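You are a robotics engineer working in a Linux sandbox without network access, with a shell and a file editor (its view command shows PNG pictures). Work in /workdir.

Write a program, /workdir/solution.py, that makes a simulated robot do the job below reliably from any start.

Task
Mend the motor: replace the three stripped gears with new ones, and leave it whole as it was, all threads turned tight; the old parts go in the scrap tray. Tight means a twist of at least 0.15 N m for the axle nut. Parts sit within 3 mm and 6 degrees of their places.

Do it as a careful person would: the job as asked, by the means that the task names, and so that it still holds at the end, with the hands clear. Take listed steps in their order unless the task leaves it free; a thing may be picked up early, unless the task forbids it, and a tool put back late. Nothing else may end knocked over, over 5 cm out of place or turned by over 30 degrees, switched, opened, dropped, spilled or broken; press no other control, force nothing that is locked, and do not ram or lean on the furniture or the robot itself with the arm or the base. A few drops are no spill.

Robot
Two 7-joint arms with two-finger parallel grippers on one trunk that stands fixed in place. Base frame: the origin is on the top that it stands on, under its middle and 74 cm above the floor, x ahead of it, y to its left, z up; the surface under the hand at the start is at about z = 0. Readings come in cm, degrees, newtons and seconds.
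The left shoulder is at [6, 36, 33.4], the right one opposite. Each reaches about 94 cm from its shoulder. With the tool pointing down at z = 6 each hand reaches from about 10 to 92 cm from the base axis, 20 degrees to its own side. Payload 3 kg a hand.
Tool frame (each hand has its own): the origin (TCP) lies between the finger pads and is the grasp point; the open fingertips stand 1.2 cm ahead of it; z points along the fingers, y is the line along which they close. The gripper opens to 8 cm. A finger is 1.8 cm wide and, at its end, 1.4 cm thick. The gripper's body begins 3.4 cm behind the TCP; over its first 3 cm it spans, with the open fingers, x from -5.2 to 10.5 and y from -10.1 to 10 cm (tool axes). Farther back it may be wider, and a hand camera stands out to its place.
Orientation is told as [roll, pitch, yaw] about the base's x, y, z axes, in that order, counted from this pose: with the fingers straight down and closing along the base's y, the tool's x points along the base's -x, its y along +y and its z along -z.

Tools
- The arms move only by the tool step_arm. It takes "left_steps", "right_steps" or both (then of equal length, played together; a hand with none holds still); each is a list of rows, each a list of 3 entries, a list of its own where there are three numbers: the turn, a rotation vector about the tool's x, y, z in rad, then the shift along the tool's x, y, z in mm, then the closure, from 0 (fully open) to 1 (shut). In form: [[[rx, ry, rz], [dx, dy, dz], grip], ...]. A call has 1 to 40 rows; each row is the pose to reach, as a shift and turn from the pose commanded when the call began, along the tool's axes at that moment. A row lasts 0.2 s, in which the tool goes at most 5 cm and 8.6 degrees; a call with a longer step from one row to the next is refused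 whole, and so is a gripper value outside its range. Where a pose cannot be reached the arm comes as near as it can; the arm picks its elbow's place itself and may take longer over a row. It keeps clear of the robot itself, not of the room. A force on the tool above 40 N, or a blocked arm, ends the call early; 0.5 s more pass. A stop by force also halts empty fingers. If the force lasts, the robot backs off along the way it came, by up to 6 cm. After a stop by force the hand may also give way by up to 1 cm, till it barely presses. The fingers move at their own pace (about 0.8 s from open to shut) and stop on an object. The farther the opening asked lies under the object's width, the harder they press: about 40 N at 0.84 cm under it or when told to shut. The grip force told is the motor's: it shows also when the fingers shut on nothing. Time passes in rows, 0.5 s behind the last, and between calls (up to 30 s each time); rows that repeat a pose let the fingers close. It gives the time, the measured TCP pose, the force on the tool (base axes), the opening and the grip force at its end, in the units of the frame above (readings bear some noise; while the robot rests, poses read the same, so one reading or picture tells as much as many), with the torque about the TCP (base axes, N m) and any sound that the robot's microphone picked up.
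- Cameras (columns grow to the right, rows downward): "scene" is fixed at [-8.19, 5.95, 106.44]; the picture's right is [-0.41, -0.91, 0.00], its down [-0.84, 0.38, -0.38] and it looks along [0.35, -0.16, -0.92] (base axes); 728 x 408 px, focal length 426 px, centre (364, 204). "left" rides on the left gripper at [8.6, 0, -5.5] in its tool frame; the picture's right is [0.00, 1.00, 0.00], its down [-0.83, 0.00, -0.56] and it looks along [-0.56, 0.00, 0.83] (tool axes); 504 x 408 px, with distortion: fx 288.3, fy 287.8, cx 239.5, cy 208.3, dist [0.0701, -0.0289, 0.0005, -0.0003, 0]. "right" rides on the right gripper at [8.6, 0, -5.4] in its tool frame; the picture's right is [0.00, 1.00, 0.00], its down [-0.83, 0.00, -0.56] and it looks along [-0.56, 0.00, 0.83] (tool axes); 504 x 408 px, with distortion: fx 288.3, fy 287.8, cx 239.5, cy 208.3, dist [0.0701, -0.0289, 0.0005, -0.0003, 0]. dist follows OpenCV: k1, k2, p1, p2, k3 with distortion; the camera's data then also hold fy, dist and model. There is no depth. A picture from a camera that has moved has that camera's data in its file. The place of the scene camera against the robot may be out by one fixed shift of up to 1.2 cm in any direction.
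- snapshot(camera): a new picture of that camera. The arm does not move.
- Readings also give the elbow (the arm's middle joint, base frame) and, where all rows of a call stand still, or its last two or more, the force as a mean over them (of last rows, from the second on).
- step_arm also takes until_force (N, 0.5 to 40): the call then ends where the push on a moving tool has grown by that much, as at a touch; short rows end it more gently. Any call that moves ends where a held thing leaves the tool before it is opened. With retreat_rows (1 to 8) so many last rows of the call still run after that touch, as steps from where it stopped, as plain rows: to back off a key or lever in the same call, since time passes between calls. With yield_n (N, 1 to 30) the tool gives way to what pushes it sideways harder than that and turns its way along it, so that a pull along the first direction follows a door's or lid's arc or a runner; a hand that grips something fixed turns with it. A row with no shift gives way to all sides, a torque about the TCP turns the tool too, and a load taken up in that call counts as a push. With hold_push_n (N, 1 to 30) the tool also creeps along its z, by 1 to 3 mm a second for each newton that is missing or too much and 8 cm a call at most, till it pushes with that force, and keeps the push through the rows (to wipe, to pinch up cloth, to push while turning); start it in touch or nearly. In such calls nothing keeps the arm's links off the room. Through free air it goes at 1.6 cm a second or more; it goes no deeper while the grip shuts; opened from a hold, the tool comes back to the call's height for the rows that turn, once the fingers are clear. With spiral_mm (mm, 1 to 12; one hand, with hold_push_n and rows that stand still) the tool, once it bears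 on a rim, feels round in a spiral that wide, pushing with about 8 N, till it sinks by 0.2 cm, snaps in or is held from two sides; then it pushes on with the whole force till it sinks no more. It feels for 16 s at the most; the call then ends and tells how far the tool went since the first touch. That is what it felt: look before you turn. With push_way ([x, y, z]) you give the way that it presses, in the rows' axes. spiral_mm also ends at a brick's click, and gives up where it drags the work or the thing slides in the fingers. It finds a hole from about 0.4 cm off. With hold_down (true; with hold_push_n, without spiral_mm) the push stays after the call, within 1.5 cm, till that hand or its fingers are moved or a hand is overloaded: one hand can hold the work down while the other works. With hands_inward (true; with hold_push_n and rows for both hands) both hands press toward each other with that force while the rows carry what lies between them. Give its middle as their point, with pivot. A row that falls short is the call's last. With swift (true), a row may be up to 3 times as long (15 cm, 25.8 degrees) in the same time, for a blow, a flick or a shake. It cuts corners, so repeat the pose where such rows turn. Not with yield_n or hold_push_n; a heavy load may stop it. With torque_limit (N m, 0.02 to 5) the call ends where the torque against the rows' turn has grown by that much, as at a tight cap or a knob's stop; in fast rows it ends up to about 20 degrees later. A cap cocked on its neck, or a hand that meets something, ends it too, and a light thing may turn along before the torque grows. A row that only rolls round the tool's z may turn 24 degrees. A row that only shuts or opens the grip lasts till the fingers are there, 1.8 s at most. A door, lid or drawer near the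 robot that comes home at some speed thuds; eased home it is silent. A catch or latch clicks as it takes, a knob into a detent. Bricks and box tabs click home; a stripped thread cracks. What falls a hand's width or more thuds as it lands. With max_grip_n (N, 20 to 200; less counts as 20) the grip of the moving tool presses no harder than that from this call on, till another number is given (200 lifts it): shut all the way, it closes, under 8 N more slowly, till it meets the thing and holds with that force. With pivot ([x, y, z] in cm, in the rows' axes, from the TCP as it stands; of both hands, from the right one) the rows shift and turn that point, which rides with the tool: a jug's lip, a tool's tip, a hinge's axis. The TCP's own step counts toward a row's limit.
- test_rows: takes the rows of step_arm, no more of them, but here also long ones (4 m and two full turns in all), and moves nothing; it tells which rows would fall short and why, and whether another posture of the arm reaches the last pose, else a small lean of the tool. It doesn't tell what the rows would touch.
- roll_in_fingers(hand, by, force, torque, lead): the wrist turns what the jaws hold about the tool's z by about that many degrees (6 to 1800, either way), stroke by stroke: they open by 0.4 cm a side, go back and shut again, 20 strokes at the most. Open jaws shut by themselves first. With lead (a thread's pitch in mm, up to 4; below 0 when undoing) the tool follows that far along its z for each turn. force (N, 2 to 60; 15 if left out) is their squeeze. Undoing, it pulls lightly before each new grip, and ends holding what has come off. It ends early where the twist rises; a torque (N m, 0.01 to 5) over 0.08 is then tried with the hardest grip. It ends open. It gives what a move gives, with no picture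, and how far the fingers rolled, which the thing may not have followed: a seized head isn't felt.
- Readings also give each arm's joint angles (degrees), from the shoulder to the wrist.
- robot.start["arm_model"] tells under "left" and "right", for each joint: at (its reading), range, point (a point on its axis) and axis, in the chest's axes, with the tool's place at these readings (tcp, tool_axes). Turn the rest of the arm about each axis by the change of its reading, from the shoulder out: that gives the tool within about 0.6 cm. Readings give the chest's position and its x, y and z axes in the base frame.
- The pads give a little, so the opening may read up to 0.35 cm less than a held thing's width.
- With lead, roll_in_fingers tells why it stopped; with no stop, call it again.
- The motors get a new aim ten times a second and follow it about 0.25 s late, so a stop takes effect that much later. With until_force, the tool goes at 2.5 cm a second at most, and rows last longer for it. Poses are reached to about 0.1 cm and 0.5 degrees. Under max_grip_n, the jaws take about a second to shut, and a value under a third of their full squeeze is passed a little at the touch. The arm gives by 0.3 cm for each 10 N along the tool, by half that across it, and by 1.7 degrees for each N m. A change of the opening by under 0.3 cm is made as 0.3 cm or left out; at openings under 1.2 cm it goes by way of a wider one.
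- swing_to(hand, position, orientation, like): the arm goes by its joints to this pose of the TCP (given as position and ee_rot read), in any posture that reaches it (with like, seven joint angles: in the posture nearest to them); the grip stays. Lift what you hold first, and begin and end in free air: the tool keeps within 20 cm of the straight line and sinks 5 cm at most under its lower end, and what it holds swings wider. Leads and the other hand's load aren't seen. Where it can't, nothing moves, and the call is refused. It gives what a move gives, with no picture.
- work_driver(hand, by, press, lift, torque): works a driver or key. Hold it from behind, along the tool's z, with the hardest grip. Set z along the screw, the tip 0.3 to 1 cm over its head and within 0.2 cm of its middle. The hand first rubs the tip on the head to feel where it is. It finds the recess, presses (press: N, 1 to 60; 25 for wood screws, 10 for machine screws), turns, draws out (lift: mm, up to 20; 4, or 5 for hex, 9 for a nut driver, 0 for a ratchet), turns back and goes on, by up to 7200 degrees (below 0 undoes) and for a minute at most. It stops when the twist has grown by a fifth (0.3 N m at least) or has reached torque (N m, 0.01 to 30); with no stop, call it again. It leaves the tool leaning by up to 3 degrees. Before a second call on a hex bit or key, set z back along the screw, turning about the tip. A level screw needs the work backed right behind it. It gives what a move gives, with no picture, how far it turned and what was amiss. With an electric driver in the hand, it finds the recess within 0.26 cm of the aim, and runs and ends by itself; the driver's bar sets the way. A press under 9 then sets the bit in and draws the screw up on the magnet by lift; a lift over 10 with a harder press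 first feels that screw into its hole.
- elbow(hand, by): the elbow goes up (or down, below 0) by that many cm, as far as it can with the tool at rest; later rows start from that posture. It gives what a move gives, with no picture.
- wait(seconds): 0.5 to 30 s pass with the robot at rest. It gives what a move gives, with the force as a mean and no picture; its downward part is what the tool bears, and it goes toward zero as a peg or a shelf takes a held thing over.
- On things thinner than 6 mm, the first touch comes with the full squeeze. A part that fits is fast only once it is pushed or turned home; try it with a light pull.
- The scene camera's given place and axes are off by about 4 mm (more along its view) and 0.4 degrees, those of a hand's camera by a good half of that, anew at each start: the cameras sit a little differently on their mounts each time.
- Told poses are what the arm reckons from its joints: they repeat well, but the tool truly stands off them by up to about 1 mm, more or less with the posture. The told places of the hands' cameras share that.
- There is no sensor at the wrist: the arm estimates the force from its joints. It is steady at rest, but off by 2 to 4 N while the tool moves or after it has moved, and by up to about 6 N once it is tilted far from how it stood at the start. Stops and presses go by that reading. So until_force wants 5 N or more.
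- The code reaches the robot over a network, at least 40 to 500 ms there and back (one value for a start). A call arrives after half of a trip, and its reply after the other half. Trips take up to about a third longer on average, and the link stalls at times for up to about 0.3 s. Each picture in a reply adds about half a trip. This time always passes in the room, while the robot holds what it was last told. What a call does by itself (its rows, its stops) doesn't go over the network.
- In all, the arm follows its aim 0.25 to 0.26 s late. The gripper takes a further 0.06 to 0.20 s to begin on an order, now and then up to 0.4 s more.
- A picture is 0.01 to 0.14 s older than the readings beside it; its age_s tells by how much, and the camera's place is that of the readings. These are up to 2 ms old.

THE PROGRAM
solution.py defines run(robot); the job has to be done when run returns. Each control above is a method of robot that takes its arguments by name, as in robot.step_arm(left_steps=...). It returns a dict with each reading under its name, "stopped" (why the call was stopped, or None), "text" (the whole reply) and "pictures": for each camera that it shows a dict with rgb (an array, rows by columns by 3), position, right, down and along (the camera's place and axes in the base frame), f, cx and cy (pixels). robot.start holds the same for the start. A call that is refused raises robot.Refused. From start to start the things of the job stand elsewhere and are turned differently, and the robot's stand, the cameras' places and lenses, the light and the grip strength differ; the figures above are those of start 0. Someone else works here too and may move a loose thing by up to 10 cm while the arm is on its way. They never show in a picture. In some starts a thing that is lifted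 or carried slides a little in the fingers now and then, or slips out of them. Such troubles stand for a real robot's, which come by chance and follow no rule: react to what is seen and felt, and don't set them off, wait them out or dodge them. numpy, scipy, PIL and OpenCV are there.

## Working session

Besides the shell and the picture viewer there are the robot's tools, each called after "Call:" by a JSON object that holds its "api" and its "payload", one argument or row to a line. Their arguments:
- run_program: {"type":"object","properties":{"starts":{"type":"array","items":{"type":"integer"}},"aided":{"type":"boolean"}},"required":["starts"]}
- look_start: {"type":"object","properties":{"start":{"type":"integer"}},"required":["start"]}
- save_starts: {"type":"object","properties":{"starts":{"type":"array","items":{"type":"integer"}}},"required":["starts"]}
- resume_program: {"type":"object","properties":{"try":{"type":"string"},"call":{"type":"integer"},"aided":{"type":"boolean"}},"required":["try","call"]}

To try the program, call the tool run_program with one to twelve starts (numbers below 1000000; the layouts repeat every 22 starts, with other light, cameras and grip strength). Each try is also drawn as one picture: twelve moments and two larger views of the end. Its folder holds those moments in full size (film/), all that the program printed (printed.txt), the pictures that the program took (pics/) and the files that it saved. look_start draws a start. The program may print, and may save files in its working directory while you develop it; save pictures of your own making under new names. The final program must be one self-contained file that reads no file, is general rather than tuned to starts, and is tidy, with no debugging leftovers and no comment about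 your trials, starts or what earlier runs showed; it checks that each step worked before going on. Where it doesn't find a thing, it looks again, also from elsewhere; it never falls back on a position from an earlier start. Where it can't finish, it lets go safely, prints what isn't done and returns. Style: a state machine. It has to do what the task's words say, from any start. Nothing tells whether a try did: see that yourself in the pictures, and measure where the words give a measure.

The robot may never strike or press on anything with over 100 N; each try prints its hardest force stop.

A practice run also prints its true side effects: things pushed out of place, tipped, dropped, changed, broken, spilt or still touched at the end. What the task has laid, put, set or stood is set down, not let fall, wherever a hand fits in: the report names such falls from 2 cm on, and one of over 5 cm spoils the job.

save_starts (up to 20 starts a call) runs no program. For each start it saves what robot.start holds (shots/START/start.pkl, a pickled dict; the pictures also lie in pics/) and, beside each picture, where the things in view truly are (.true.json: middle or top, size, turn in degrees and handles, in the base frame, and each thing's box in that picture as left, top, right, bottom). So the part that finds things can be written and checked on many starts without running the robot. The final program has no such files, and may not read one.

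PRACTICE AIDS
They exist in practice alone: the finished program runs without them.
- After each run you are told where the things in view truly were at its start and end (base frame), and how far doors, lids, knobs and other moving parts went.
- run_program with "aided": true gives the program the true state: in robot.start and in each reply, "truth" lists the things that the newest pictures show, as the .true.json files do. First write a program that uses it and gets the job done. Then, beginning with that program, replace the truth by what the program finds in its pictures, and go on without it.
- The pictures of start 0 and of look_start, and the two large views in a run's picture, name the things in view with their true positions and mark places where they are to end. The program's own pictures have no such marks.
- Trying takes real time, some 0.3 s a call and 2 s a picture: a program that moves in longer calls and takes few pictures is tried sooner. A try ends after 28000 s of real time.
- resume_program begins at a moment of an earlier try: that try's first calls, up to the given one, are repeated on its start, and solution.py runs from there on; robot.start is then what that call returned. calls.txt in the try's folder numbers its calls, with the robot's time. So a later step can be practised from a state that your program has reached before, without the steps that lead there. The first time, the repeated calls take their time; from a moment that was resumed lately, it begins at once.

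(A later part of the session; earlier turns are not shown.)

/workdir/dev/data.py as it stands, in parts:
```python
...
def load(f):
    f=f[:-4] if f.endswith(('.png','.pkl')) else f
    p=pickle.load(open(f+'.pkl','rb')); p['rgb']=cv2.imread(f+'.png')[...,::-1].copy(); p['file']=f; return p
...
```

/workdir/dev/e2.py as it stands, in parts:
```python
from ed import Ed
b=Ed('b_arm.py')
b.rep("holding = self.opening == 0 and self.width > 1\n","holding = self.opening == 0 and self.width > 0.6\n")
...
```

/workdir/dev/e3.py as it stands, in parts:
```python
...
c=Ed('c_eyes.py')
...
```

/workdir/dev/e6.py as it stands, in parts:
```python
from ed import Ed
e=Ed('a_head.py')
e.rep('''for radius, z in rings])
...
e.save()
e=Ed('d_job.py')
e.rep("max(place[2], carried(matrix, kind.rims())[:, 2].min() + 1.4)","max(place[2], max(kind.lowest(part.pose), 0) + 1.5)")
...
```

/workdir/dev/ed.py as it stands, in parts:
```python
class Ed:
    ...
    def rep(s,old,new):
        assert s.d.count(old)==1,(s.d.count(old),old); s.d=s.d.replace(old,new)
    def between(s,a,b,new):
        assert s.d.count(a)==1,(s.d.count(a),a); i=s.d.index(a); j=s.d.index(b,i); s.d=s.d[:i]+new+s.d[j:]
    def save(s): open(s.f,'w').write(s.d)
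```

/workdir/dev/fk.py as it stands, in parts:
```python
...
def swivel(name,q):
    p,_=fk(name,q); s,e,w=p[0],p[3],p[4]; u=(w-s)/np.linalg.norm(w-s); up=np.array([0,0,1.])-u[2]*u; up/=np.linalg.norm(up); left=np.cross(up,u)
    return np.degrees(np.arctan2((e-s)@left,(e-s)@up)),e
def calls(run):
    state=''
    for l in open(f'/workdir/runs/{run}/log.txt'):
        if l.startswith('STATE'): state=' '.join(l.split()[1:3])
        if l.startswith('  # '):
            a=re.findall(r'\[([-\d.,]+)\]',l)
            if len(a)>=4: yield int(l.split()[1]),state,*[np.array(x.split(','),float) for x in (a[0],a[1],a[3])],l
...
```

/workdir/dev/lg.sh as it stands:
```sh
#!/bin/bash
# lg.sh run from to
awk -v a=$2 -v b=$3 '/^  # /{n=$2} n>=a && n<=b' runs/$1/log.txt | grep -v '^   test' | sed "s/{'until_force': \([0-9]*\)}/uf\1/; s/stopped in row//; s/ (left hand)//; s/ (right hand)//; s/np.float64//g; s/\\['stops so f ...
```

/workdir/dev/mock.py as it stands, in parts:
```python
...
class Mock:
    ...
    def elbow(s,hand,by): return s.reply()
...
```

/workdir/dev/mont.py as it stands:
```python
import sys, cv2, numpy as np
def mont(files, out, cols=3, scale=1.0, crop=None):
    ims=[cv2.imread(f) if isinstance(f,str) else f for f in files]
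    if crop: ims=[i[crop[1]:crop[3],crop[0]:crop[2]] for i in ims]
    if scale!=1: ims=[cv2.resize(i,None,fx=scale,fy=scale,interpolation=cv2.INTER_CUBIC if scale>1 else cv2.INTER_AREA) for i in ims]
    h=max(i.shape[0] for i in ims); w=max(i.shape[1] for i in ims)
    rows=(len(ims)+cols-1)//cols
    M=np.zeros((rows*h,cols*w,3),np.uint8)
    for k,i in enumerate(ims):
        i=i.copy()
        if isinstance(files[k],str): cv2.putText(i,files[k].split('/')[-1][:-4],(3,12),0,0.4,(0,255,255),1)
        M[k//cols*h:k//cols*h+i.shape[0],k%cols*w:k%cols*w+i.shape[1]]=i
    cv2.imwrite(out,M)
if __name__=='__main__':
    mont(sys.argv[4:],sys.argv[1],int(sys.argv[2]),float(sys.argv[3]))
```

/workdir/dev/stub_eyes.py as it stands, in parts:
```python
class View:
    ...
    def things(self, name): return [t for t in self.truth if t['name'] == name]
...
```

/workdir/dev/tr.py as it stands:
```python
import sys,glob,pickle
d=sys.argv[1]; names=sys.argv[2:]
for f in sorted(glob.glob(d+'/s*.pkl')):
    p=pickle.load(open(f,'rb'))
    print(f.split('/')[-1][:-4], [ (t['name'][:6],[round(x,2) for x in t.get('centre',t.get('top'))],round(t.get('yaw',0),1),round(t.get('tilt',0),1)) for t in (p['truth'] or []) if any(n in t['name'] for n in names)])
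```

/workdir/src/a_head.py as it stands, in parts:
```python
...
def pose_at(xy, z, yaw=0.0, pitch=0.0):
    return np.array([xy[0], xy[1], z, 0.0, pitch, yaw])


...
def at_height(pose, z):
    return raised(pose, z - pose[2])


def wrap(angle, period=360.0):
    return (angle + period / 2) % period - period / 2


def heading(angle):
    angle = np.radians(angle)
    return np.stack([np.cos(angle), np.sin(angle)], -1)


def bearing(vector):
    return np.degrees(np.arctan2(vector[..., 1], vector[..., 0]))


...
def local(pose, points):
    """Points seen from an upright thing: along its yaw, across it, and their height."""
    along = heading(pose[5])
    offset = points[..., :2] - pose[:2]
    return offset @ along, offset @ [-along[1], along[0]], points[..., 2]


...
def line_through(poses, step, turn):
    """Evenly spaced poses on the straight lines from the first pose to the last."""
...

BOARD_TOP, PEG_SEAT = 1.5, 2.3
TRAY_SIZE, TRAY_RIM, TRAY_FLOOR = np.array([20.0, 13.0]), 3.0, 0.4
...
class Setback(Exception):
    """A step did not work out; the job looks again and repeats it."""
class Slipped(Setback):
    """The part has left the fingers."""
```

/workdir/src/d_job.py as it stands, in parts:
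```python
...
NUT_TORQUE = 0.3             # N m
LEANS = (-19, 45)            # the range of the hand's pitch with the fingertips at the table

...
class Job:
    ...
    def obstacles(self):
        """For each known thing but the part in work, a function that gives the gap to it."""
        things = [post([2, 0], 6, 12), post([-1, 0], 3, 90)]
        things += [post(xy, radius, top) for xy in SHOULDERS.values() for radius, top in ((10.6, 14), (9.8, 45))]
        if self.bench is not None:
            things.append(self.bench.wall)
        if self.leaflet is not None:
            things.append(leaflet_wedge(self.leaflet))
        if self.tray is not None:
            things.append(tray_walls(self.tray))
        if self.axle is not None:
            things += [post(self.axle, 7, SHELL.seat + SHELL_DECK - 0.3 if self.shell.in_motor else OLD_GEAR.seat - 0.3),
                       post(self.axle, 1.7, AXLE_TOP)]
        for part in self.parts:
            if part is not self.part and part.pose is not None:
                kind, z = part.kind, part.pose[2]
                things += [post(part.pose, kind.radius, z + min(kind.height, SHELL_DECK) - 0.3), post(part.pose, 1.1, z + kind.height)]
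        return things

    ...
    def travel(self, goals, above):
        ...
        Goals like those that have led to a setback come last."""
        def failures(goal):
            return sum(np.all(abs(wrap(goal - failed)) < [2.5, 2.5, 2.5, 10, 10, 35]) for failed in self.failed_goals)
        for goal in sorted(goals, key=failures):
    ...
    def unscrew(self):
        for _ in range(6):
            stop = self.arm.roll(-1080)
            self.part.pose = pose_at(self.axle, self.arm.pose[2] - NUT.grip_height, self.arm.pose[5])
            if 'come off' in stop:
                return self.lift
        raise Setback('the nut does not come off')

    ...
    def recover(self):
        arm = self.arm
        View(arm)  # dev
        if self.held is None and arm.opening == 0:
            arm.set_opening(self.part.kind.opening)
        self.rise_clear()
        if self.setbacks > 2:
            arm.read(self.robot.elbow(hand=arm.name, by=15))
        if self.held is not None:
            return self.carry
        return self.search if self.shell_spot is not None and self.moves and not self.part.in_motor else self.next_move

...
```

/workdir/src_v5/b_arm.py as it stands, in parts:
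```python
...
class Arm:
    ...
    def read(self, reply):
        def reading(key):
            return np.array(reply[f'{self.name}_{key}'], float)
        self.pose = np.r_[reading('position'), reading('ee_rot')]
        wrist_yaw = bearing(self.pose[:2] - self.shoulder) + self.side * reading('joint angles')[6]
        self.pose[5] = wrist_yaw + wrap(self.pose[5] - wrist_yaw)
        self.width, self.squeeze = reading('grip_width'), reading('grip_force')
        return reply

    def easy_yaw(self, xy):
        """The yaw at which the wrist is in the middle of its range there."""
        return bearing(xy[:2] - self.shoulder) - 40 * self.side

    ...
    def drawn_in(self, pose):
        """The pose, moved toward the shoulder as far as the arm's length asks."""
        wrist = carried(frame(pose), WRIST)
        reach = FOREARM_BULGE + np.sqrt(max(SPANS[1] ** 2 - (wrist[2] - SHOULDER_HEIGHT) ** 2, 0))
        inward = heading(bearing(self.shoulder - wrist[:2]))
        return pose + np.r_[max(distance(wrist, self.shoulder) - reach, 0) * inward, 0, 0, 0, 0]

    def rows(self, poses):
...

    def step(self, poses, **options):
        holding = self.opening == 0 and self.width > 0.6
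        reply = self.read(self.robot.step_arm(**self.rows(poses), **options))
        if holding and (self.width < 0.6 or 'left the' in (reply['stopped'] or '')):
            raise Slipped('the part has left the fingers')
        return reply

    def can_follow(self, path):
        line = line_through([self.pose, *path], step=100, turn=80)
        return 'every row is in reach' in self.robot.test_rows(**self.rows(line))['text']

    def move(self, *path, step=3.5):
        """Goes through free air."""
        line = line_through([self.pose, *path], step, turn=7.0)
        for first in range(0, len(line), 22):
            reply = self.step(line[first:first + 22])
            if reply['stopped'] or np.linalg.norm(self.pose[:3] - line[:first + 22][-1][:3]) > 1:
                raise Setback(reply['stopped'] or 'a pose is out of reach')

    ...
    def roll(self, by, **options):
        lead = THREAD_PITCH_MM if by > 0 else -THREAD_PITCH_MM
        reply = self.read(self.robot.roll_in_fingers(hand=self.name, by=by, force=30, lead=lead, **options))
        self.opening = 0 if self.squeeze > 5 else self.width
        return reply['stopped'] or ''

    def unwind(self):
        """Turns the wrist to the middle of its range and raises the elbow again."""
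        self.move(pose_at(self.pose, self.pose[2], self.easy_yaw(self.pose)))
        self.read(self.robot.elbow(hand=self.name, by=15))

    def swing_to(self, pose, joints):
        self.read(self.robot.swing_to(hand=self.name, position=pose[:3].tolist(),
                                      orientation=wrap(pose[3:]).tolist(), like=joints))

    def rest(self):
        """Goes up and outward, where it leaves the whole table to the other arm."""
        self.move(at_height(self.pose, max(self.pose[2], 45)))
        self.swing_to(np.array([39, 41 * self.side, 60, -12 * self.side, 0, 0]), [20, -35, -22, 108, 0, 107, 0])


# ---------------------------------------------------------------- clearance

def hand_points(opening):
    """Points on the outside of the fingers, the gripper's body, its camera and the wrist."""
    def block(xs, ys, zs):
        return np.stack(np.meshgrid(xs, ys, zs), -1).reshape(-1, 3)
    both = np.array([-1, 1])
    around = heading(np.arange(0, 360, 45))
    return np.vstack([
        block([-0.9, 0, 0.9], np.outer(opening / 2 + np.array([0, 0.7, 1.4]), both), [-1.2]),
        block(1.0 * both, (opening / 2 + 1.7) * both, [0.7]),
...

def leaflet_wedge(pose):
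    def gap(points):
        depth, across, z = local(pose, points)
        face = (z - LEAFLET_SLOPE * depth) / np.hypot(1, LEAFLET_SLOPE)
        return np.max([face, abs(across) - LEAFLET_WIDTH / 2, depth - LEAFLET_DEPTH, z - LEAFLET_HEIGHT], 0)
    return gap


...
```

```bash
cd /workdir/dev && cat > t22.py <<'E'
from fk import *
import collections
D=collections.defaultdict(list)
for d in sorted(glob.glob('/workdir/runs/033*')+glob.glob('/workdir/runs/028*')+glob.glob('/workdir/runs/027*')):
    run=os.path.basename(d); L=open(d+'/log.txt').read(); name='right' if int(run.split('start')[1])%22==10 else 'left'
    cs=list(calls(run))[4:]; sw=np.array([swivel(name,c[4])[0] for c in cs]); q=np.array([c[4] for c in cs])
    ends=[k for k in range(1,len(cs)) if cs[k][1]!=cs[k-1][1] and cs[k][1].startswith('reach')]
    print(run,name[0],'sw',sw.min().round(),sw.max().round(),'j1',q[:,0].min(),q[:,0].max(),'j3',q[:,2].min(),q[:,2].max(),'j4',q[:,3].max(),'| j3 at reach',q[np.array(ends)-1,2].round().astype(int).tolist(),L.count('test:'))
E
python t22.py | cut -c1-230
```

```text
027_start155 l sw -46.0 42.0 j1 -148.2 72.5 j3 -20.6 128.3 j4 173.9 | j3 at reach [24, 4, -7, 16, -20, -6, 12, 37, 60, 38, 98, 81, 61, 57] 3
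027_start156 l sw -21.0 18.0 j1 -43.0 72.0 j3 -19.6 124.5 j4 172.7 | j3 at reach [16, 6, 3, 18, -19, 15, 30] 0
027_start157 l sw -88.0 29.0 j1 -94.4 85.4 j3 -26.3 134.0 j4 173.9 | j3 at reach [34, 13, -3, -1, -24, 70, 104, 90, 52, 40, 20, -12, 70, 61, -8, 42, 43, 52] 12
027_start158 l sw -68.0 22.0 j1 -63.4 127.8 j3 -61.1 135.4 j4 173.7 | j3 at reach [35, -4, -9, 4, -18, 8, 5, -25, -15, -19, 29, 22, 14, -5, -11, -28] 0
027_start159 l sw -41.0 37.0 j1 -26.2 121.8 j3 -115.6 110.1 j4 173.7 | j3 at reach [24, 3, 2, 13, -24, 6, 57, 30, 100, 49, 0, -55, -19, -13, 1, 2, 6] 4
027_start160 l sw -24.0 32.0 j1 -42.1 67.3 j3 -17.1 123.8 j4 172.4 | j3 at reach [16, 20, 5, 22, -14, 26, 28, 24, 68, 43, 75, 56, 35, 30, 34] 0
027_start161 l sw -47.0 26.0 j1 -56.2 70.2 j3 -18.9 144.4 j4 173.9 | j3 at reach [13, 7, 18, 42, 4, 38, 80, 41, 40, 24, 76, 54, 28, 33] 0
027_start162 l sw -34.0 11.0 j1 -7.1 82.4 j3 -40.4 60.7 j4 173.3 | j3 at reach [41, -7, -12, 3, -19, -2, -8] 900
027_start163 l sw -32.0 37.0 j1 -40.2 78.3 j3 -23.1 122.0 j4 173.1 | j3 at reach [17, 3, -10, 14, -22, 4, 12, 25, 106, 50, 79, 64, 40, 40] 0
028_start164 r sw -39.0 31.0 j1 -39.6 68.3 j3 -20.4 121.8 j4 173.4 | j3 at reach [32, 36, 35, 67, 19, 8, 24, 14, 25, 88, 52, 52, 27, 32] 36
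028_start165 l sw -55.0 36.0 j1 -77.3 76.6 j3 -15.5 130.5 j4 173.1 | j3 at reach [42, -6, 1, 32, 16, 49, 43, 71, 118, 58, 52, 47, 18, 28] 0
028_start166 l sw -33.0 21.0 j1 -6.7 128.1 j3 -60.1 68.0 j4 172.8 | j3 at reach [38, -6, -8, 1, -23, 2, 15, 18, 8, 28, 31, 31, 24, -7, -3] 0
028_start169 l sw -33.0 28.0 j1 -7.9 128.4 j3 -67.1 59.6 j4 173.6 | j3 at reach [36, -5, -22, -1, -27, -6, -11, 11, 19, 20, 20, 7, -13, -15] 0
028_start170 l sw -22.0 43.0 j1 -40.9 73.3 j3 -21.3 122.8 j4 172.4 | j3 at reach [22, 2, 2, 17, -20, 12, 22, 34, 107, 46] 30
028_start171 l sw -33.0 44.0 j1 -37.3 100.2 j3 -42.8 119.6 j4 173.8 | j3 at reach [16, 2, 2, 15, -24, 40, 55, 61, 96, 67, 76, 39, 53, 54, 39] 0
028_start172 l sw -31.0 34.0 j1 -40.9 80.3 j3 -26.0 122.5 j4 173.8 | j3 at reach [16, 1, 0, 13, -26, 16, 12, 34, 70, 41, 79, 65, 41, 44] 0
028_start174 l sw -31.0 17.0 j1 -9.7 83.6 j3 -42.5 61.5 j4 172.1 | j3 at reach [38, -8, -9, 2, -22, 0, 15, 11, 24, 26, 30, 20, 16, 24] 9
028_start178 l sw -24.0 35.0 j1 -40.4 72.0 j3 -22.9 122.3 j4 173.3 | j3 at reach [23, 3, 2, 17, -22, 19, 22, 32, 106, 46, 74, 55, 28, 33] 0
028_start179 l sw -31.0 21.0 j1 -8.9 127.0 j3 -59.1 58.4 j4 172.8 | j3 at reach [37, 15, -2, 0, -25, 8, -12, 6, 13, 12, 29, 18, -6, -8, 2] 0
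028_start180 l sw -41.0 35.0 j1 -83.8 79.1 j3 -20.0 148.6 j4 173.7 | j3 at reach [36, -7, -2, 14, -10, 35, 36, 81, 122, 56, 50, 40, 12, 17] 0
028_start184 l sw -74.0 22.0 j1 -140.9 83.0 j3 -70.5 134.8 j4 172.9 | j3 at reach [37, -7, -12, 5, -20, 2, 16, 11, 25, 24, 23, -52, 73, 70, 71] 0
033_start170 l sw -50.0 63.0 j1 -152.2 75.0 j3 -26.5 141.0 j4 173.7 | j3 at reach [18, 1, -9, 15, -25, 12, 45, 50, 104, 46, 133, 99, 81, 64, 72] 3
033_start171 l sw -24.0 38.0 j1 -40.7 74.9 j3 -23.3 122.3 j4 173.6 | j3 at reach [16, 2, 2, 16, -22, 16, 13, 34, 106, 45, 74, 55, 32, 33] 0
033_start174 l sw -32.0 21.0 j1 -21.6 126.5 j3 -58.5 60.0 j4 172.0 | j3 at reach [37, -23, -8, 3, -22, -1, 15, 11, 23, 24, -7, 29, 21, -11, -4] 0
033_start190 l sw -27.0 53.0 j1 3.3 160.8 j3 -151.6 61.1 j4 166.2 | j3 at reach [50, 39, -127, -129, -84] 225
033_start191 l sw -98.0 25.0 j1 -4.6 163.7 j3 -128.7 58.8 j4 172.9 | j3 at reach [37, -6, -24, -9, -33, -17, -20, -14, 10, 18, 7, 9, -3, -6, -52] 145
033_start192 l sw -39.0 45.0 j1 -81.9 71.5 j3 -19.6 122.7 j4 172.4 | j3 at reach [19, 2, 4, 19, -19, 14, 21, 42, 104, 47, 40, 80, 66, 32, 36] 0
033_start193 l sw -23.0 37.0 j1 -41.2 72.3 j3 -23.2 122.9 j4 173.4 | j3 at reach [26, 7, 0, 16, -22, 22, 22, 37, 105, 47, 74, 54, 28, 33] 0
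033_start195 l sw -39.0 34.0 j1 -40.2 85.8 j3 -58.5 121.9 j4 172.7 | j3 at reach [24, 19, 4, 23, -16, 20, 33, 41, 70, 43, 77, 60, 32, 37, 14, 7, -19] 0
033_start201 l sw -78.0 43.0 j1 -122.0 90.9 j3 -28.5 132.7 j4 173.7 | j3 at reach [33, 15, -2, -3, -28, 9, -14, 22, 45, 49, 50, 71, 64, 49, 50, 22] 0
033_start207 l sw -58.0 42.0 j1 -151.4 75.0 j3 -27.0 137.8 j4 172.3 | j3 at reach [55, 4, -10, 14, -26, 4, 11, 41, 70, 46, 131, 35, 82, 71, 71, 118] 3
033_start208 r sw -35.0 45.0 j1 -80.7 54.3 j3 -20.2 145.3 j4 172.6 | j3 at reach [32, 34, 35, 67, 24, 30, 139, 140, 70, 89, 52, 52, 27, 34] 69
033_start210 l sw -34.0 27.0 j1 -27.5 127.8 j3 -136.6 60.0 j4 173.3 | j3 at reach [41, -7, -9, 1, -24, 2, -2, -2, 24, 28, -8, 32, 24, -6, -137, -34, 0] 0
```

```bash
cd /workdir && dev/lg.sh 033_start207 220 232 230 | grep -v pic; echo; dev/lg.sh 033_start207 345 394 200 | grep -v pic
```

```text
  # 220 612.8 r835   [21.95,-35.68,6.36] [0.0,-19.0,-180.0] [-1.0,-1.1,0.3] 4.21 [44.4,68.2,45.9,69.6,-27.8,61.8,-95.9]  
  # 221 614.1 r837   [22.03,-35.66,8.9] [0.0,-19.0,-180.0] [0.3,-1.6,0.8] 4.21 [43.5,65.8,46.9,70.7,-27.0,63.3,-95.5]  
STATE carry new gear
  . HELD [ -0.51   0.06  -1.48   1.51 -18.94 175.37] [ -0.37  -0.01  -1.53   1.31 -18.95 176.  ]
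STATE set_aside new gear
  # 224 621.8 r847   [27.19,-6.29,28.9] [0.0,-19.3,-85.4] [0.2,-1.6,-0.1] 4.21 [1.1,-31.7,60.0,145.5,53.3,45.2,-61.2]  
  # 225 627.1 r852   [53.86,29.78,29.13] [0.2,-19.5,62.8] [-0.3,-0.1,-0.3] 4.21 [-70.9,-54.5,76.8,136.4,42.2,58.0,42.3]  
  # 226 630.6 r855   [60.14,35.76,7.76] [-0.2,-18.6,90.1] [0.2,0.0,0.1] 4.21 [-105.8,-64.1,111.9,123.1,58.6,47.9,61.2]  ['the left forearm leant on something, up to 18 N']
  . HELD [ -0.37  -0.01  -1.53   1.31 -18.95 176.  ] [ -0.39  -0.01  -1.53   1.38 -18.94 175.78]
  # 228 632.6 r858   [60.45,35.65,7.51] [-0.7,-18.2,90.3] [-0.6,-0.1,0.5] 4.21 [-106.3,-64.1,112.4,122.7,59.3,47.4,61.1] STOP  2: the arm was blocked (forearm on something outside) ['the left forearm leant on something, up to 41 N
set_aside:  2: the arm was blocked (forearm on something outside); the commanded pose is now the measured one
STATE recover new gear
  # 231 635.5 r863   [60.37,35.62,9.51] [-0.7,-18.2,90.3] [0.4,-0.3,-0.2] 4.21 [-104.7,-62.8,109.8,123.5,57.5,49.0,61.4]  ['the left forearm leant on something, up to 5 N', 'hardest press of base, trunk or arm so far: 39 N', 'stop
STATE carry new gear
  . HELD [ -0.39  -0.01  -1.53   1.38 -18.94 175.78] [ -0.33  -0.    -1.54   1.36 -18.94 175.85]
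STATE set_aside new gear

  # 345 859.2 r1099   [53.83,31.97,6.52] [-0.4,-0.1,-63.9] [0.3,-1.0,-0.2] 1.84 [-20.3,21.4,21.9,139.6,-20.7,22.0,-44.3]  ['hardest press of base, trunk or arm so far: 39 N', 'stops so far: 1']
STATE carry axle nut
  . HELD [ 0.01  0.03 -1.5  -0.08 -0.05 59.55] [-0.02 -0.03 -1.5  -0.08 -0.05 59.02]
STATE fit axle nut
  # 348 865.9 r1107   [23.94,9.01,19.06] [-0.1,0.3,-101.5] [-0.4,-1.4,1.0] 1.84 [16.6,-33.6,47.1,166.3,35.5,44.1,-70.2]  ['hardest press of base, trunk or arm so far: 39 N', 'stops so far: 1']
  # 349 868.6 r1109   [15.08,-8.07,19.25] [0.1,-0.2,-120.0] [0.0,0.7,0.3] 1.84 [5.2,-12.3,74.6,145.6,19.0,39.0,-55.5]  ['hardest press of base, trunk or arm so far: 39 N', 'stops so far: 1']
  . HELD [-0.02 -0.03 -1.5  -0.08 -0.05 59.02] [-0.02 -0.03 -1.5  -0.07 -0.05 60.13]
  # 351 870.7 r1112   [14.92,-8.02,18.64] [0.2,-0.1,-120.0] [-1.2,-0.5,0.8] 1.84 [3.5,-11.0,76.6,146.0,17.5,37.7,-54.1]  ['hardest press of base, trunk or arm so far: 39 N', 'stops so far: 1']
  # 352 872.2 r1113   [14.94,-8.07,17.84] [-0.3,0.2,-120.0] [-0.9,-0.6,0.6] 1.84 [-0.7,-8.2,80.5,146.0,13.9,36.5,-51.6]  ['hardest press of base, trunk or arm so far: 39 N', 'stops so far: 1']
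  # 353 875.3 r1117  uf7 [14.97,-8.02,16.9] [0.0,0.4,-120.0] [-0.1,1.4,0.6] 1.84 [-8.4,-6.0,88.1,146.5,10.1,34.4,-48.7] STOP  11: touch ['hardest press of base, trunk or arm so far: 39 N', 'stops so f
STATE screw_on axle nut
  # 354 879.0 r1124 roll_in_fingers {'by': 1080, 'force': 30, 'lead': 1.75, 'torque': 0.3} [14.96,-8.01,16.79] [-0.1,0.7,-137.8] [-1.7,0.8,1.8] 1.84 [-4.5,-0.6,83.2,146.5,0.0,34.0,-59.2] STOP the forc
  . ROLL the force on the tool passed its limit at 41 N (the readings are from after the stop); the commanded pose is now the measured one 16.79
  # 355 882.8 r1132 roll_in_fingers {'by': 1080, 'force': 30, 'lead': 1.75, 'torque': 0.3} [14.97,-8.01,16.8] [-0.6,0.6,-158.7] [-1.4,1.8,1.3] 1.84 [-4.8,-0.2,83.5,146.4,-0.6,34.3,-79.6] STOP the forc
  . ROLL the force on the tool passed its limit at 40 N (the readings are from after the stop); the commanded pose is now the measured one 16.8
  # 356 886.8 r1139 roll_in_fingers {'by': 1080, 'force': 30, 'lead': 1.75, 'torque': 0.3} [14.97,-8.02,16.78] [-1.1,0.4,174.2] [-2.3,1.8,1.3] 1.84 [-5.0,1.0,83.4,146.1,-3.0,34.8,-104.9] STOP the forc
  . ROLL the force on the tool passed its limit at 40 N (the readings are from after the stop); the commanded pose is now the measured one 16.78
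  # 357 890.9 r1147 roll_in_fingers {'by': 1080, 'force': 30, 'lead': 1.75, 'torque': 0.3} [14.97,-8.03,16.77] [-1.2,-0.1,143.4] [-0.5,0.3,0.1] 1.84 [-8.9,2.7,87.0,146.1,-6.1,34.8,-133.4] STOP the for
  . ROLL the force on the tool passed its limit at 40 N (the readings are from after the stop); the commanded pose is now the measured one 16.77
  # 358 894.9 r1155 roll_in_fingers {'by': 1080, 'force': 30, 'lead': 1.75, 'torque': 0.3} [14.99,-8.05,16.75] [-0.8,-1.1,114.3] [0.0,2.2,3.7] 1.84 [-9.7,9.3,86.6,145.4,-16.7,36.5,-155.0] STOP the for
  . ROLL the force on the tool passed its limit at 44 N (the readings are from after the stop); the commanded pose is now the measured one 16.75
  # 359 955.5 r1244 roll_in_fingers {'by': 1080, 'force': 30, 'lead': 1.75, 'torque': 0.3} [14.97,-8.05,16.53] [-0.5,-2.1,70.6] [0.2,-0.2,-0.3] 2.94 [25.0,1.1,53.6,145.8,-4.1,35.2,-207.5]  ['hardest p
  . ROLL  16.53
  # 360 958.7 r1247   [15.04,-8.01,20.22] [-0.3,-2.2,70.6] [0.5,-1.2,-0.2] 3.24 [-17.1,35.6,95.9,141.3,-46.5,55.6,-177.2]  ['hardest press of base, trunk or arm so far: 39 N', 'stops so far: 6, the ha
  # 361 964.0 r1250   [14.99,-8.02,20.2] [-0.1,-0.7,-138.9] [0.1,-0.2,1.5] 3.24 [-37.8,11.1,115.1,145.7,-14.8,39.7,-49.8]  ['hardest press of base, trunk or arm so far: 39 N', 'stops so far: 6, the ha
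  # 362 965.5 r1250   [15.07,-8.01,20.2] [0.1,0.2,-118.2] [0.9,-0.7,-0.5] 3.24 [-40.2,9.9,117.7,145.5,-14.0,40.1,-29.6]  ['hardest press of base, trunk or arm so far: 39 N', 'stops so far: 6, the hard
  # 363 966.7 r1251 elbow {'by': 15} [15.05,-8.02,20.21] [0.1,0.2,-118.4] [0.8,-0.6,-0.7] 3.24 [-40.2,9.9,117.7,145.5,-14.0,40.1,-29.8]  ['left hand out of reach, approached as far as the arm can: row
screw_on: the nut does not come tight
STATE recover axle nut
STATE next_move axle nut
STATE reach_into_motor axle nut
  # 366 971.1 r1254   [14.91,-8.02,19.23] [0.1,0.2,179.9] [-0.6,0.1,2.1] 3.24 [-28.3,12.5,105.4,145.7,-19.5,39.2,-87.3]  ['hardest press of base, trunk or arm so far: 39 N', 'stops so far: 6, the hard
STATE grasp axle nut
  # 367 972.3 r1254   [14.96,-8.02,18.76] [0.1,0.2,-180.0] [-1.4,0.0,0.6] 3.24 [-27.8,10.6,104.8,146.0,-17.1,37.9,-89.0]  ['hardest press of base, trunk or arm so far: 39 N', 'stops so far: 6, the har
  # 368 974.8 r1256  uf7 [14.93,-8.04,16.49] [-0.3,-0.1,-180.0] [-0.4,-0.1,2.5] 3.24 [-8.2,5.6,85.6,146.5,-10.0,33.8,-94.3]  ['hardest press of base, trunk or arm so far: 39 N', 'stops so far: 6, the 
STATE unscrew axle nut
  # 370 980.5 r1266 roll_in_fingers {'by': -1080, 'force': 30, 'lead': -1.75} [14.98,-8.06,16.7] [-0.1,0.2,-128.2] [-0.5,3.5,3.8] 1.81 [-4.7,0.0,83.1,146.7,-0.1,33.5,-49.7] STOP the force on the tool 
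  # 371 1051.7 r1365 roll_in_fingers {'by': -1080, 'force': 30, 'lead': -1.75} [14.98,-8.02,17.1] [-0.3,0.0,-133.9] [0.2,-0.5,-1.2] 2.92 [23.0,-1.0,55.6,146.6,1.9,34.2,-56.8]  ['hardest press of base,
  # 372 1086.9 r1414 roll_in_fingers {'by': -1080, 'force': 30, 'lead': -1.75} [15.02,-8.0,17.84] [-0.1,-0.2,15.8] [-1.9,-0.5,-1.8] 1.81 [28.4,-2.7,50.4,146.7,3.2,35.0,92.0] STOP it has come off its t
STATE lift axle nut
  # 373 1088.8 r1416   [15.02,-7.99,20.38] [-0.1,-0.2,15.8] [0.3,-0.3,0.2] 1.81 [29.8,-7.7,49.3,145.8,8.9,39.5,87.8]  ['hardest press of base, trunk or arm so far: 39 N', 'stops so far: 7, the hardest
  # 374 1089.9 r1417   [15.06,-8.02,20.84] [-0.1,-0.2,15.8] [-0.7,-1.9,-0.6] 1.81 [30.0,-8.4,49.0,145.5,9.5,40.4,87.4]  ['hardest press of base, trunk or arm so far: 39 N', 'stops so far: 7, the harde
  # 375 1094.8 r1421   [15.03,-8.03,20.82] [-0.2,-0.1,-117.8] [0.0,0.4,-0.2] 1.81 [42.9,-6.8,35.8,145.5,6.5,40.2,-44.2]  ['hardest press of base, trunk or arm so far: 39 N', 'stops so far: 7, the hard
  # 376 1096.0 r1422 elbow {'by': 15} [15.03,-8.02,20.81] [-0.2,-0.1,-118.3] [-0.4,0.4,0.1] 1.81 [43.0,-6.8,35.8,145.5,6.5,40.2,-44.6]  ['left hand out of reach, approached as far as the arm can: row 
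STATE carry axle nut
  . HELD [-0.1  -0.01 -1.55  0.1   0.2   0.  ] [-0.03 -0.02 -2.02  0.18  0.73 -0.08]
STATE fit axle nut
  # 379 1100.8 r1427   [14.9,-8.07,19.79] [-0.1,-0.5,-179.6] [-0.4,-0.6,1.6] 1.81 [47.5,-4.9,31.3,145.8,4.9,38.6,-104.7]  ['hardest press of base, trunk or arm so far: 39 N', 'stops so far: 7, the har
  . HELD [-0.03 -0.02 -2.02  0.18  0.73 -0.08] [-0.   -0.02 -2.02  0.18  0.73 -0.18]
  # 381 1102.9 r1430   [15.01,-8.02,19.08] [-0.1,-0.5,179.9] [-0.1,0.5,0.8] 1.81 [47.3,-3.8,31.3,146.1,4.1,37.4,-104.8]  ['hardest press of base, trunk or arm so far: 39 N', 'stops so far: 7, the hard
  # 382 1104.2 r1431   [14.93,-8.05,18.3] [-0.5,-0.8,180.0] [0.2,-0.9,1.0] 1.81 [47.2,-2.4,31.4,146.0,3.2,36.8,-104.0]  ['hardest press of base, trunk or arm so far: 39 N', 'stops so far: 7, the harde
  # 383 1107.3 r1435  uf7 [14.97,-8.03,17.34] [0.1,-0.9,179.9] [0.1,0.3,2.8] 1.81 [47.1,-1.2,31.4,146.7,2.7,34.5,-103.8] STOP  10: touch ['hardest press of base, trunk or arm so far: 39 N', 'stops so 
STATE screw_on axle nut
  # 384 1168.1 r1506 roll_in_fingers {'by': 1080, 'force': 30, 'lead': 1.75, 'torque': 0.3} [14.98,-8.05,17.01] [0.3,-0.4,99.8] [0.3,0.0,0.5] 2.92 [42.4,-0.4,36.0,146.5,1.0,34.3,-182.6]  ['hardest pre
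  . ROLL  17.01
  # 385 1237.9 r1588 roll_in_fingers {'by': 1080, 'force': 30, 'lead': 1.75, 'torque': 0.3} [14.97,-7.98,16.51] [-0.3,-0.3,99.7] [1.4,-0.8,-0.1] 2.92 [38.9,0.3,39.6,146.8,-0.8,33.4,-181.1]  ['hardest 
  . ROLL  16.51
  # 386 1261.8 r1622 roll_in_fingers {'by': 1080, 'force': 30, 'lead': 1.75, 'torque': 0.3} [14.98,-8.03,16.46] [0.0,0.1,-142.1] [-0.5,-0.7,0.1] 2.92 [39.0,0.3,39.4,146.9,-0.5,32.8,-63.2] STOP the twi
  . ROLL the twist at the wrist rose to the torque asked for 16.46
  # 387 1263.3 r1622   [14.98,-7.98,20.18] [0.1,0.0,-142.1] [-0.2,-0.3,1.1] 3.21 [39.9,-6.2,39.1,145.9,6.1,39.1,-68.1]  ['hardest press of base, trunk or arm so far: 39 N', 'stops so far: 7, the harde
  # 388 1265.1 r1623   [14.99,-7.98,20.14] [0.0,0.0,-118.2] [0.4,-0.3,1.2] 3.21 [38.1,-6.3,40.9,145.9,6.5,39.1,-44.4]  ['hardest press of base, trunk or arm so far: 39 N', 'stops so far: 7, the hardes
  # 389 1266.3 r1624 elbow {'by': 15} [14.99,-7.98,20.14] [0.0,0.0,-118.4] [0.3,-0.3,1.2] 3.21 [38.1,-6.3,40.8,145.9,6.5,39.1,-44.6]  ['left hand out of reach, approached as far as the arm can: row 1'
STATE check_seat axle nut
  . SEAT axle nut [-0.01  0.   -0.07  0.   -0.   22.63]
STATE move_done axle nut
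STATE next_move 
STATE finish 
  # 392 1270.2 r1627   [17.85,7.87,20.29] [-0.1,25.0,-119.7] [0.6,-2.4,1.1] 3.21 [38.5,-25.2,39.6,159.6,-2.5,58.0,-45.2]  ['hardest press of base, trunk or arm so far: 39 N', 'stops so far: 7, the har
  # 394 1272.4 r1629   [17.86,7.86,24.12] [-0.1,24.9,-119.7] [0.1,-1.2,0.3] 3.21 [40.6,-30.6,36.6,157.4,-0.9,65.0,-48.6]  ['hardest press of base, trunk or arm so far: 39 N', 'stops so far: 7, the har
The motor is mended.
real seconds 1629
```

```bash
cd /workdir && dev/lg.sh 033_start201 312 340 200; python dev/tr.py runs/033_start201 'axle nut' | grep -v '\[\]' | tail -14 | cut -c1-120
```

```text
  # 312 662.5 r953   [15.05,1.94,18.58] [0.0,0.6,-120.0] [-1.2,-0.2,0.3] 2.08 [29.0,-27.6,52.3,161.8,33.1,41.3,-68.3]  
  # 313 663.6 r954   [15.05,1.95,17.66] [0.1,0.1,-119.9] [-1.2,1.6,2.2] 2.08 [28.5,-25.6,53.2,162.3,33.4,38.7,-68.4]  
  # 314 666.3 r957  uf7 [15.01,1.92,16.72] [-0.4,0.0,-119.9] [-0.4,0.3,0.9] 2.08 [27.6,-23.3,54.1,162.5,33.0,36.6,-68.2]  
  # 315 669.7 r964  uf10 [15.02,1.91,14.39] [-0.2,0.4,-120.3] [-1.5,0.9,3.6] 2.08 [24.3,-17.6,57.9,163.1,30.2,30.4,-66.1] STOP  13: touch 
  . FIT spacer [-0.   -0.03 -0.03 -0.1   0.19 -0.3 ]
  # 316 670.7 r966   [15.02,1.9,14.39] [-0.2,0.4,-120.3] [-1.3,0.5,2.9] 3.38 [24.2,-17.6,57.9,163.1,30.1,30.4,-66.1]  
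  # 317 672.1 r967   [14.99,2.01,19.25] [-0.2,0.4,-120.3] [-0.5,-0.2,0.1] 3.38 [30.5,-28.6,50.3,161.7,32.6,42.7,-68.5]  
STATE check_seat spacer
   pic s056_check_seat_spacer (call 318)
  . SEAT spacer [-0.  0. -0. -0. -0. -0.]
STATE move_done spacer
STATE next_move axle nut
STATE reach_for_loose_part axle nut
  # 320 675.2 r970   [28.06,-12.21,7.56] [-0.1,0.0,-111.4] [-1.0,0.7,2.2] 3.38 [21.9,31.3,40.6,128.6,-38.6,32.7,-19.4]  
   pic s057_reach_for_loose_part_axle (call 321)
STATE grasp axle nut
  # 322 680.0 r977   [27.85,-12.03,3.71] [0.1,0.2,-110.4] [0.3,0.3,1.0] 3.38 [26.5,35.8,34.9,127.3,-43.7,29.3,-14.6]  
  # 323 681.6 r978  uf7 [27.89,-12.11,2.95] [0.1,0.2,-110.5] [-1.3,-0.5,1.5] 3.38 [27.4,36.9,33.8,126.7,-44.6,28.7,-14.0] STOP  5: touch 
grasp: the fingers do not get down to the part
STATE recover axle nut
   pic s058_recover_axle (call 324)
  # 326 683.9 r980   [27.96,-12.04,9.49] [0.2,0.1,-110.9] [-1.2,0.9,-1.9] 3.38 [20.5,28.2,42.6,129.8,-35.7,33.7,-20.7]  
STATE search axle nut
  # 328 686.0 r982   [28.18,-11.65,21.99] [-0.2,-0.2,-120.1] [-1.5,0.2,-0.6] 7.99 [4.4,10.1,61.1,130.1,-12.1,45.6,-46.5]  
   pic s059_search_axle (call 329)
  # 331 694.4 r994   [27.99,-11.53,7.12] [0.1,-0.1,-89.7] [-1.3,1.2,1.2] 7.99 [23.2,30.4,38.6,130.0,-38.0,30.8,1.8]  
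   pic s060_search_axle (call 332)
  # 334 698.4 r997   [27.42,-12.06,7.26] [-0.2,-0.2,-0.1] [-0.2,-0.1,1.5] 7.99 [42.4,25.1,21.5,131.1,-20.5,26.5,80.3]  
   pic s061_search_axle (call 335)
  . EXAMINE [ 27.94 -12.06   0.6 ] 0.4726386855757523 [ 27.95 -12.1   -0.01   0.3    0.67  10.4 ]
FOUND [ 27.95 -12.11   0.     0.     0.    10.4 ]
STATE reach_for_loose_part axle nut
  # 337 705.1 r1010   [28.02,-12.2,7.53] [0.4,0.2,10.3] [-1.7,0.5,0.3] 3.24 [43.8,24.9,19.9,130.2,-17.7,27.8,88.1]  
   pic s062_reach_for_loose_part_axle (call 338)
STATE grasp axle nut
  # 339 712.3 r1021   [27.92,-12.1,3.8] [-0.3,0.0,9.8] [-2.2,1.5,2.3] 3.24 [46.4,30.0,16.5,129.5,-21.4,22.7,90.5]  
  # 340 714.5 r1023  uf7 [27.96,-12.08,1.55] [0.2,-0.2,9.3] [-0.4,0.1,2.5] 3.24 [46.9,33.5,15.6,128.0,-24.6,21.4,92.5]  
s053_reach_for_loose_part_spacer [('axle n', [27.9, -12.1, 0.6], 99.0, 0)]
s054_carry_spacer [('axle n', [27.9, -12.1, 0.6], 99.0, 0)]
s055_fit_spacer [('axle n', [27.9, -12.1, 0.6], 99.0, 0)]
s056_check_seat_spacer [('axle n', [27.9, -12.1, 0.6], 99.0, 0)]
s057_reach_for_loose_part_axle [('axle n', [27.9, -12.1, 0.6], 99.0, 0)]
s058_recover_axle [('axle n', [27.9, -12.1, 0.6], 99.0, 0)]
s059_search_axle [('axle n', [27.9, -12.1, 0.6], 99.0, 0)]
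s060_search_axle [('axle n', [27.9, -12.1, 0.6], 99.0, 0)]
s061_search_axle [('axle n', [27.9, -12.1, 0.6], 99.0, 0)]
s062_reach_for_loose_part_axle [('axle n', [27.9, -12.1, 0.6], 99.0, 0)]
s063_carry_axle [('axle n', [28.0, -12.1, 5.6], 100.0, 0)]
s064_fit_axle [('axle n', [15.1, 2.1, 18.2], -30.0, 0)]
s065_check_seat_axle [('axle n', [15.0, 2.0, 14.9], -48.0, 0)]
s066_finish_ [('axle n', [15.0, 2.0, 14.9], -48.0, 0)]
```

```bash
cd /workdir && python dev/mont.py v/a.png 3 1 runs/033_start201/s057*.png runs/033_start201/s058*.png runs/033_start201/s059*.png; grep SURVEY runs/033_start201/log.txt; dev/lg.sh 033_start201 38 50 150
```

```text
  . SURVEY [15.    1.96  5.   -0.01  0.01 10.1 ] [-0.05  0.2   0.31 -0.11 -0.21  0.11] [20.08 26.64 -0.   -0.01 -0.01 81.48] [34.54  0.65  0.   -0.01 -0.04 14.63] [40. 36.]
  # 38 223.6 r406   [15.05,2.02,20.35] [0.2,0.0,-115.1] [-0.3,0.6,1.1] 1.86 [57.1,-23.1,20.2,163.0,12.1,39.3,-48.7]  
  # 39 224.5 r406 elbow {'by': 15} [15.04,2.02,20.34] [0.2,0.0,-115.0] [-0.4,0.6,1.1] 1.86 [57.1,-23.1,20.3,163.0,12.1,39.3,-48.6]  ['left hand out of
STATE carry axle nut
   pic s007_carry_axle (call 40)
  . HELD [-0.03  0.01 -1.55  0.3  -0.2  -0.  ] [ 0.05 -0.02 -1.55  0.3  -0.2   0.45]
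STATE set_aside axle nut
  # 42 229.1 r416   [27.94,-12.08,7.55] [-0.4,0.2,-110.6] [-0.5,0.8,0.8] 1.86 [49.9,23.9,14.3,130.7,-12.5,27.1,-36.4]  
   pic s008_set_aside_axle (call 43)
  . HELD [ 0.05 -0.02 -1.55  0.3  -0.2   0.45] [ 0.03 -0.02 -1.55  0.3  -0.19 -0.47]
  # 44 230.5 r420   [27.92,-12.14,4.97] [-0.4,0.3,-110.6] [-0.2,1.0,0.4] 1.86 [51.0,27.7,12.9,129.7,-14.3,24.3,-35.0]  
  # 45 232.9 r422  uf7 [27.93,-12.05,2.57] [0.0,0.3,-110.1] [0.3,0.0,1.3] 1.86 [52.7,31.1,10.8,129.0,-16.2,21.3,-32.9]  
  # 46 235.9 r426  uf6 [27.98,-12.15,1.51] [-0.2,0.0,-110.4] [0.3,0.7,0.9] 1.86 [52.6,32.8,10.8,128.3,-16.5,20.3,-33.2] STOP  12: touch 
  # 47 236.9 r428   [27.99,-12.05,1.5] [-0.2,0.0,-110.4] [-0.7,0.1,0.7] 3.16 [52.5,32.7,10.8,128.5,-16.5,20.2,-33.3]  
  # 48 238.4 r429   [27.95,-12.08,7.56] [-0.2,0.0,-110.4] [-0.3,0.6,-0.3] 3.16 [49.2,23.9,14.9,130.9,-13.1,26.7,-35.8]  
   pic s009_set_aside_axle (call 49)
STATE move_done axle nut
STATE next_move spacer
STATE reach_into_motor spacer
```

View /workdir/v/a.png

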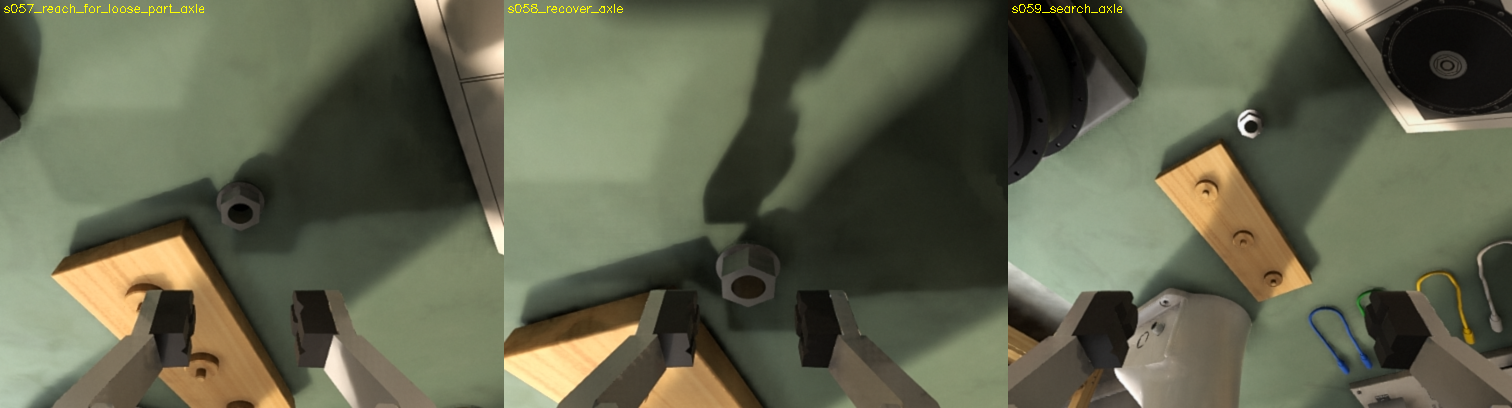

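```bash
cd /workdir/dev && python - <<'E'
import pickle,glob
p=pickle.load(open(sorted(glob.glob('/workdir/runs/033_start201/s059*.pkl'))[0],'rb'))
for t in p['truth']:
    if 'board' in t['name']: print(t)
E
cat > e7.py <<'E'
from ed import Ed
e=Ed('b_arm.py')
e.rep('''        self.pose = np.r_[reading('position'), reading('ee_rot')]
        wrist_yaw = bearing(self.pose[:2] - self.shoulder) + self.side * reading('joint angles')[6]
''','''        self.pose, self.joints = np.r_[reading('position'), reading('ee_rot')], reading('joint angles')
        wrist_yaw = bearing(self.pose[:2] - self.shoulder) + self.side * self.joints[6]
''')
e.between("    def step(self, poses","    def can_follow",'''    def keeping_hold(self, control, **arguments):
        """Runs a control of the robot and notices if a held part is lost on the way."""
        holding = self.opening == 0 and self.width > 0.6
        reply = self.read(control(**arguments))
        if holding and (self.width < 0.6 or 'left the' in (reply['stopped'] or '')):
            raise Slipped('the part has left the fingers')
        return reply

    def step(self, poses, **options):
        return self.keeping_hold(self.robot.step_arm, **self.rows(poses), **options)

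''')
e.between("    def unwind(self):","    def rest(self)",'''    def unwind(self):
        """Turns the wrist to the middle of its range."""
        self.move(pose_at(self.pose, self.pose[2], self.easy_yaw(self.pose)))

    def swing_to(self, pose, joints):
        self.keeping_hold(self.robot.swing_to, hand=self.name, position=pose[:3].tolist(),
                          orientation=wrap(pose[3:]).tolist(), like=joints)

    @property
    def twist(self):
        """How far the upper arm has rolled out of the posture with the elbow at the top."""
        return abs(self.joints[2])

    def raise_elbow(self):
        self.keeping_hold(self.robot.elbow, hand=self.name, by=15)

    def untwist(self):
        """Swings the arm, high over the table, into a posture with all its joints far from their ends."""
        self.step(line_through([self.pose, self.drawn_in(at_height(self.pose, max(self.pose[2], 42)))], step=2.5, turn=7))
        if self.pose[2] < 24:
            raise Setback('the arm does not get clear of the table')
        spot = self.shoulder + 42 * heading(-35 * self.side)
        self.swing_to(pose_at(spot, 46, self.easy_yaw(spot)), [35, -15, 0, 115, 0, 80, -40])

''')
e.rep('''def leaflet_wedge(''','''def board_slab(pegs):
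    pose = pose_at(np.mean(pegs, 0), 0, bearing(pegs[-1] - pegs[0]))

    def gap(points):
        along, across, z = local(pose, points)
        return np.max([abs(along) - BOARD_SIZE[0] / 2, abs(across) - BOARD_SIZE[1] / 2, 5 * (z - BOARD_TOP + 0.2)], 0)
    return gap


def leaflet_wedge(''')
e.save()
e=Ed('a_head.py')
e.rep("BOARD_TOP, PEG_SEAT = 1.5, 2.3","BOARD_SIZE, BOARD_TOP, PEG_SEAT = (23.0, 8.0), 1.5, 2.3")
e.save()
e=Ed('d_job.py')
e.rep("""            things.append(self.bench.wall)
""","""            things += [self.bench.wall, board_slab(self.pegs)]
""")
e.rep('''        def failures(goal):
''','''        if self.held is None and self.arm.twist > MOST_TWIST:
            self.arm.untwist()
        elif 12 < self.arm.twist <= MOST_TWIST:
            self.arm.raise_elbow()

        def failures(goal):
''')
e.rep('''        if self.setbacks > 2:
            arm.read(self.robot.elbow(hand=arm.name, by=15))
''','''        if arm.twist > MOST_TWIST or self.setbacks % 4 == 3:
            arm.untwist()
''')
e.rep("LEANS = (-19, 45) ","MOST_TWIST = 70              # of the upper arm, past which raising the elbow no longer takes it back\nLEANS = (-19, 45) ")
e.rep("""        for _ in range(6):
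            stop = self.arm.roll(-1080)""","""        for _ in range(12):
            stop = self.arm.roll(-1080)""")
e.rep("""        for _ in range(6):
            stop = arm.roll(1080""","""        for _ in range(12):
            stop = arm.roll(1080""")
e.save()
E
python e7.py
```

```text
{'name': 'gear board', 'centre': [20.8, -22.8, 1.5], 'size': [22.0, 8.0, 2.9], 'yaw': -91.0, 'tilt': 0, 'foot_top_z': [0.0, 2.9]}
```

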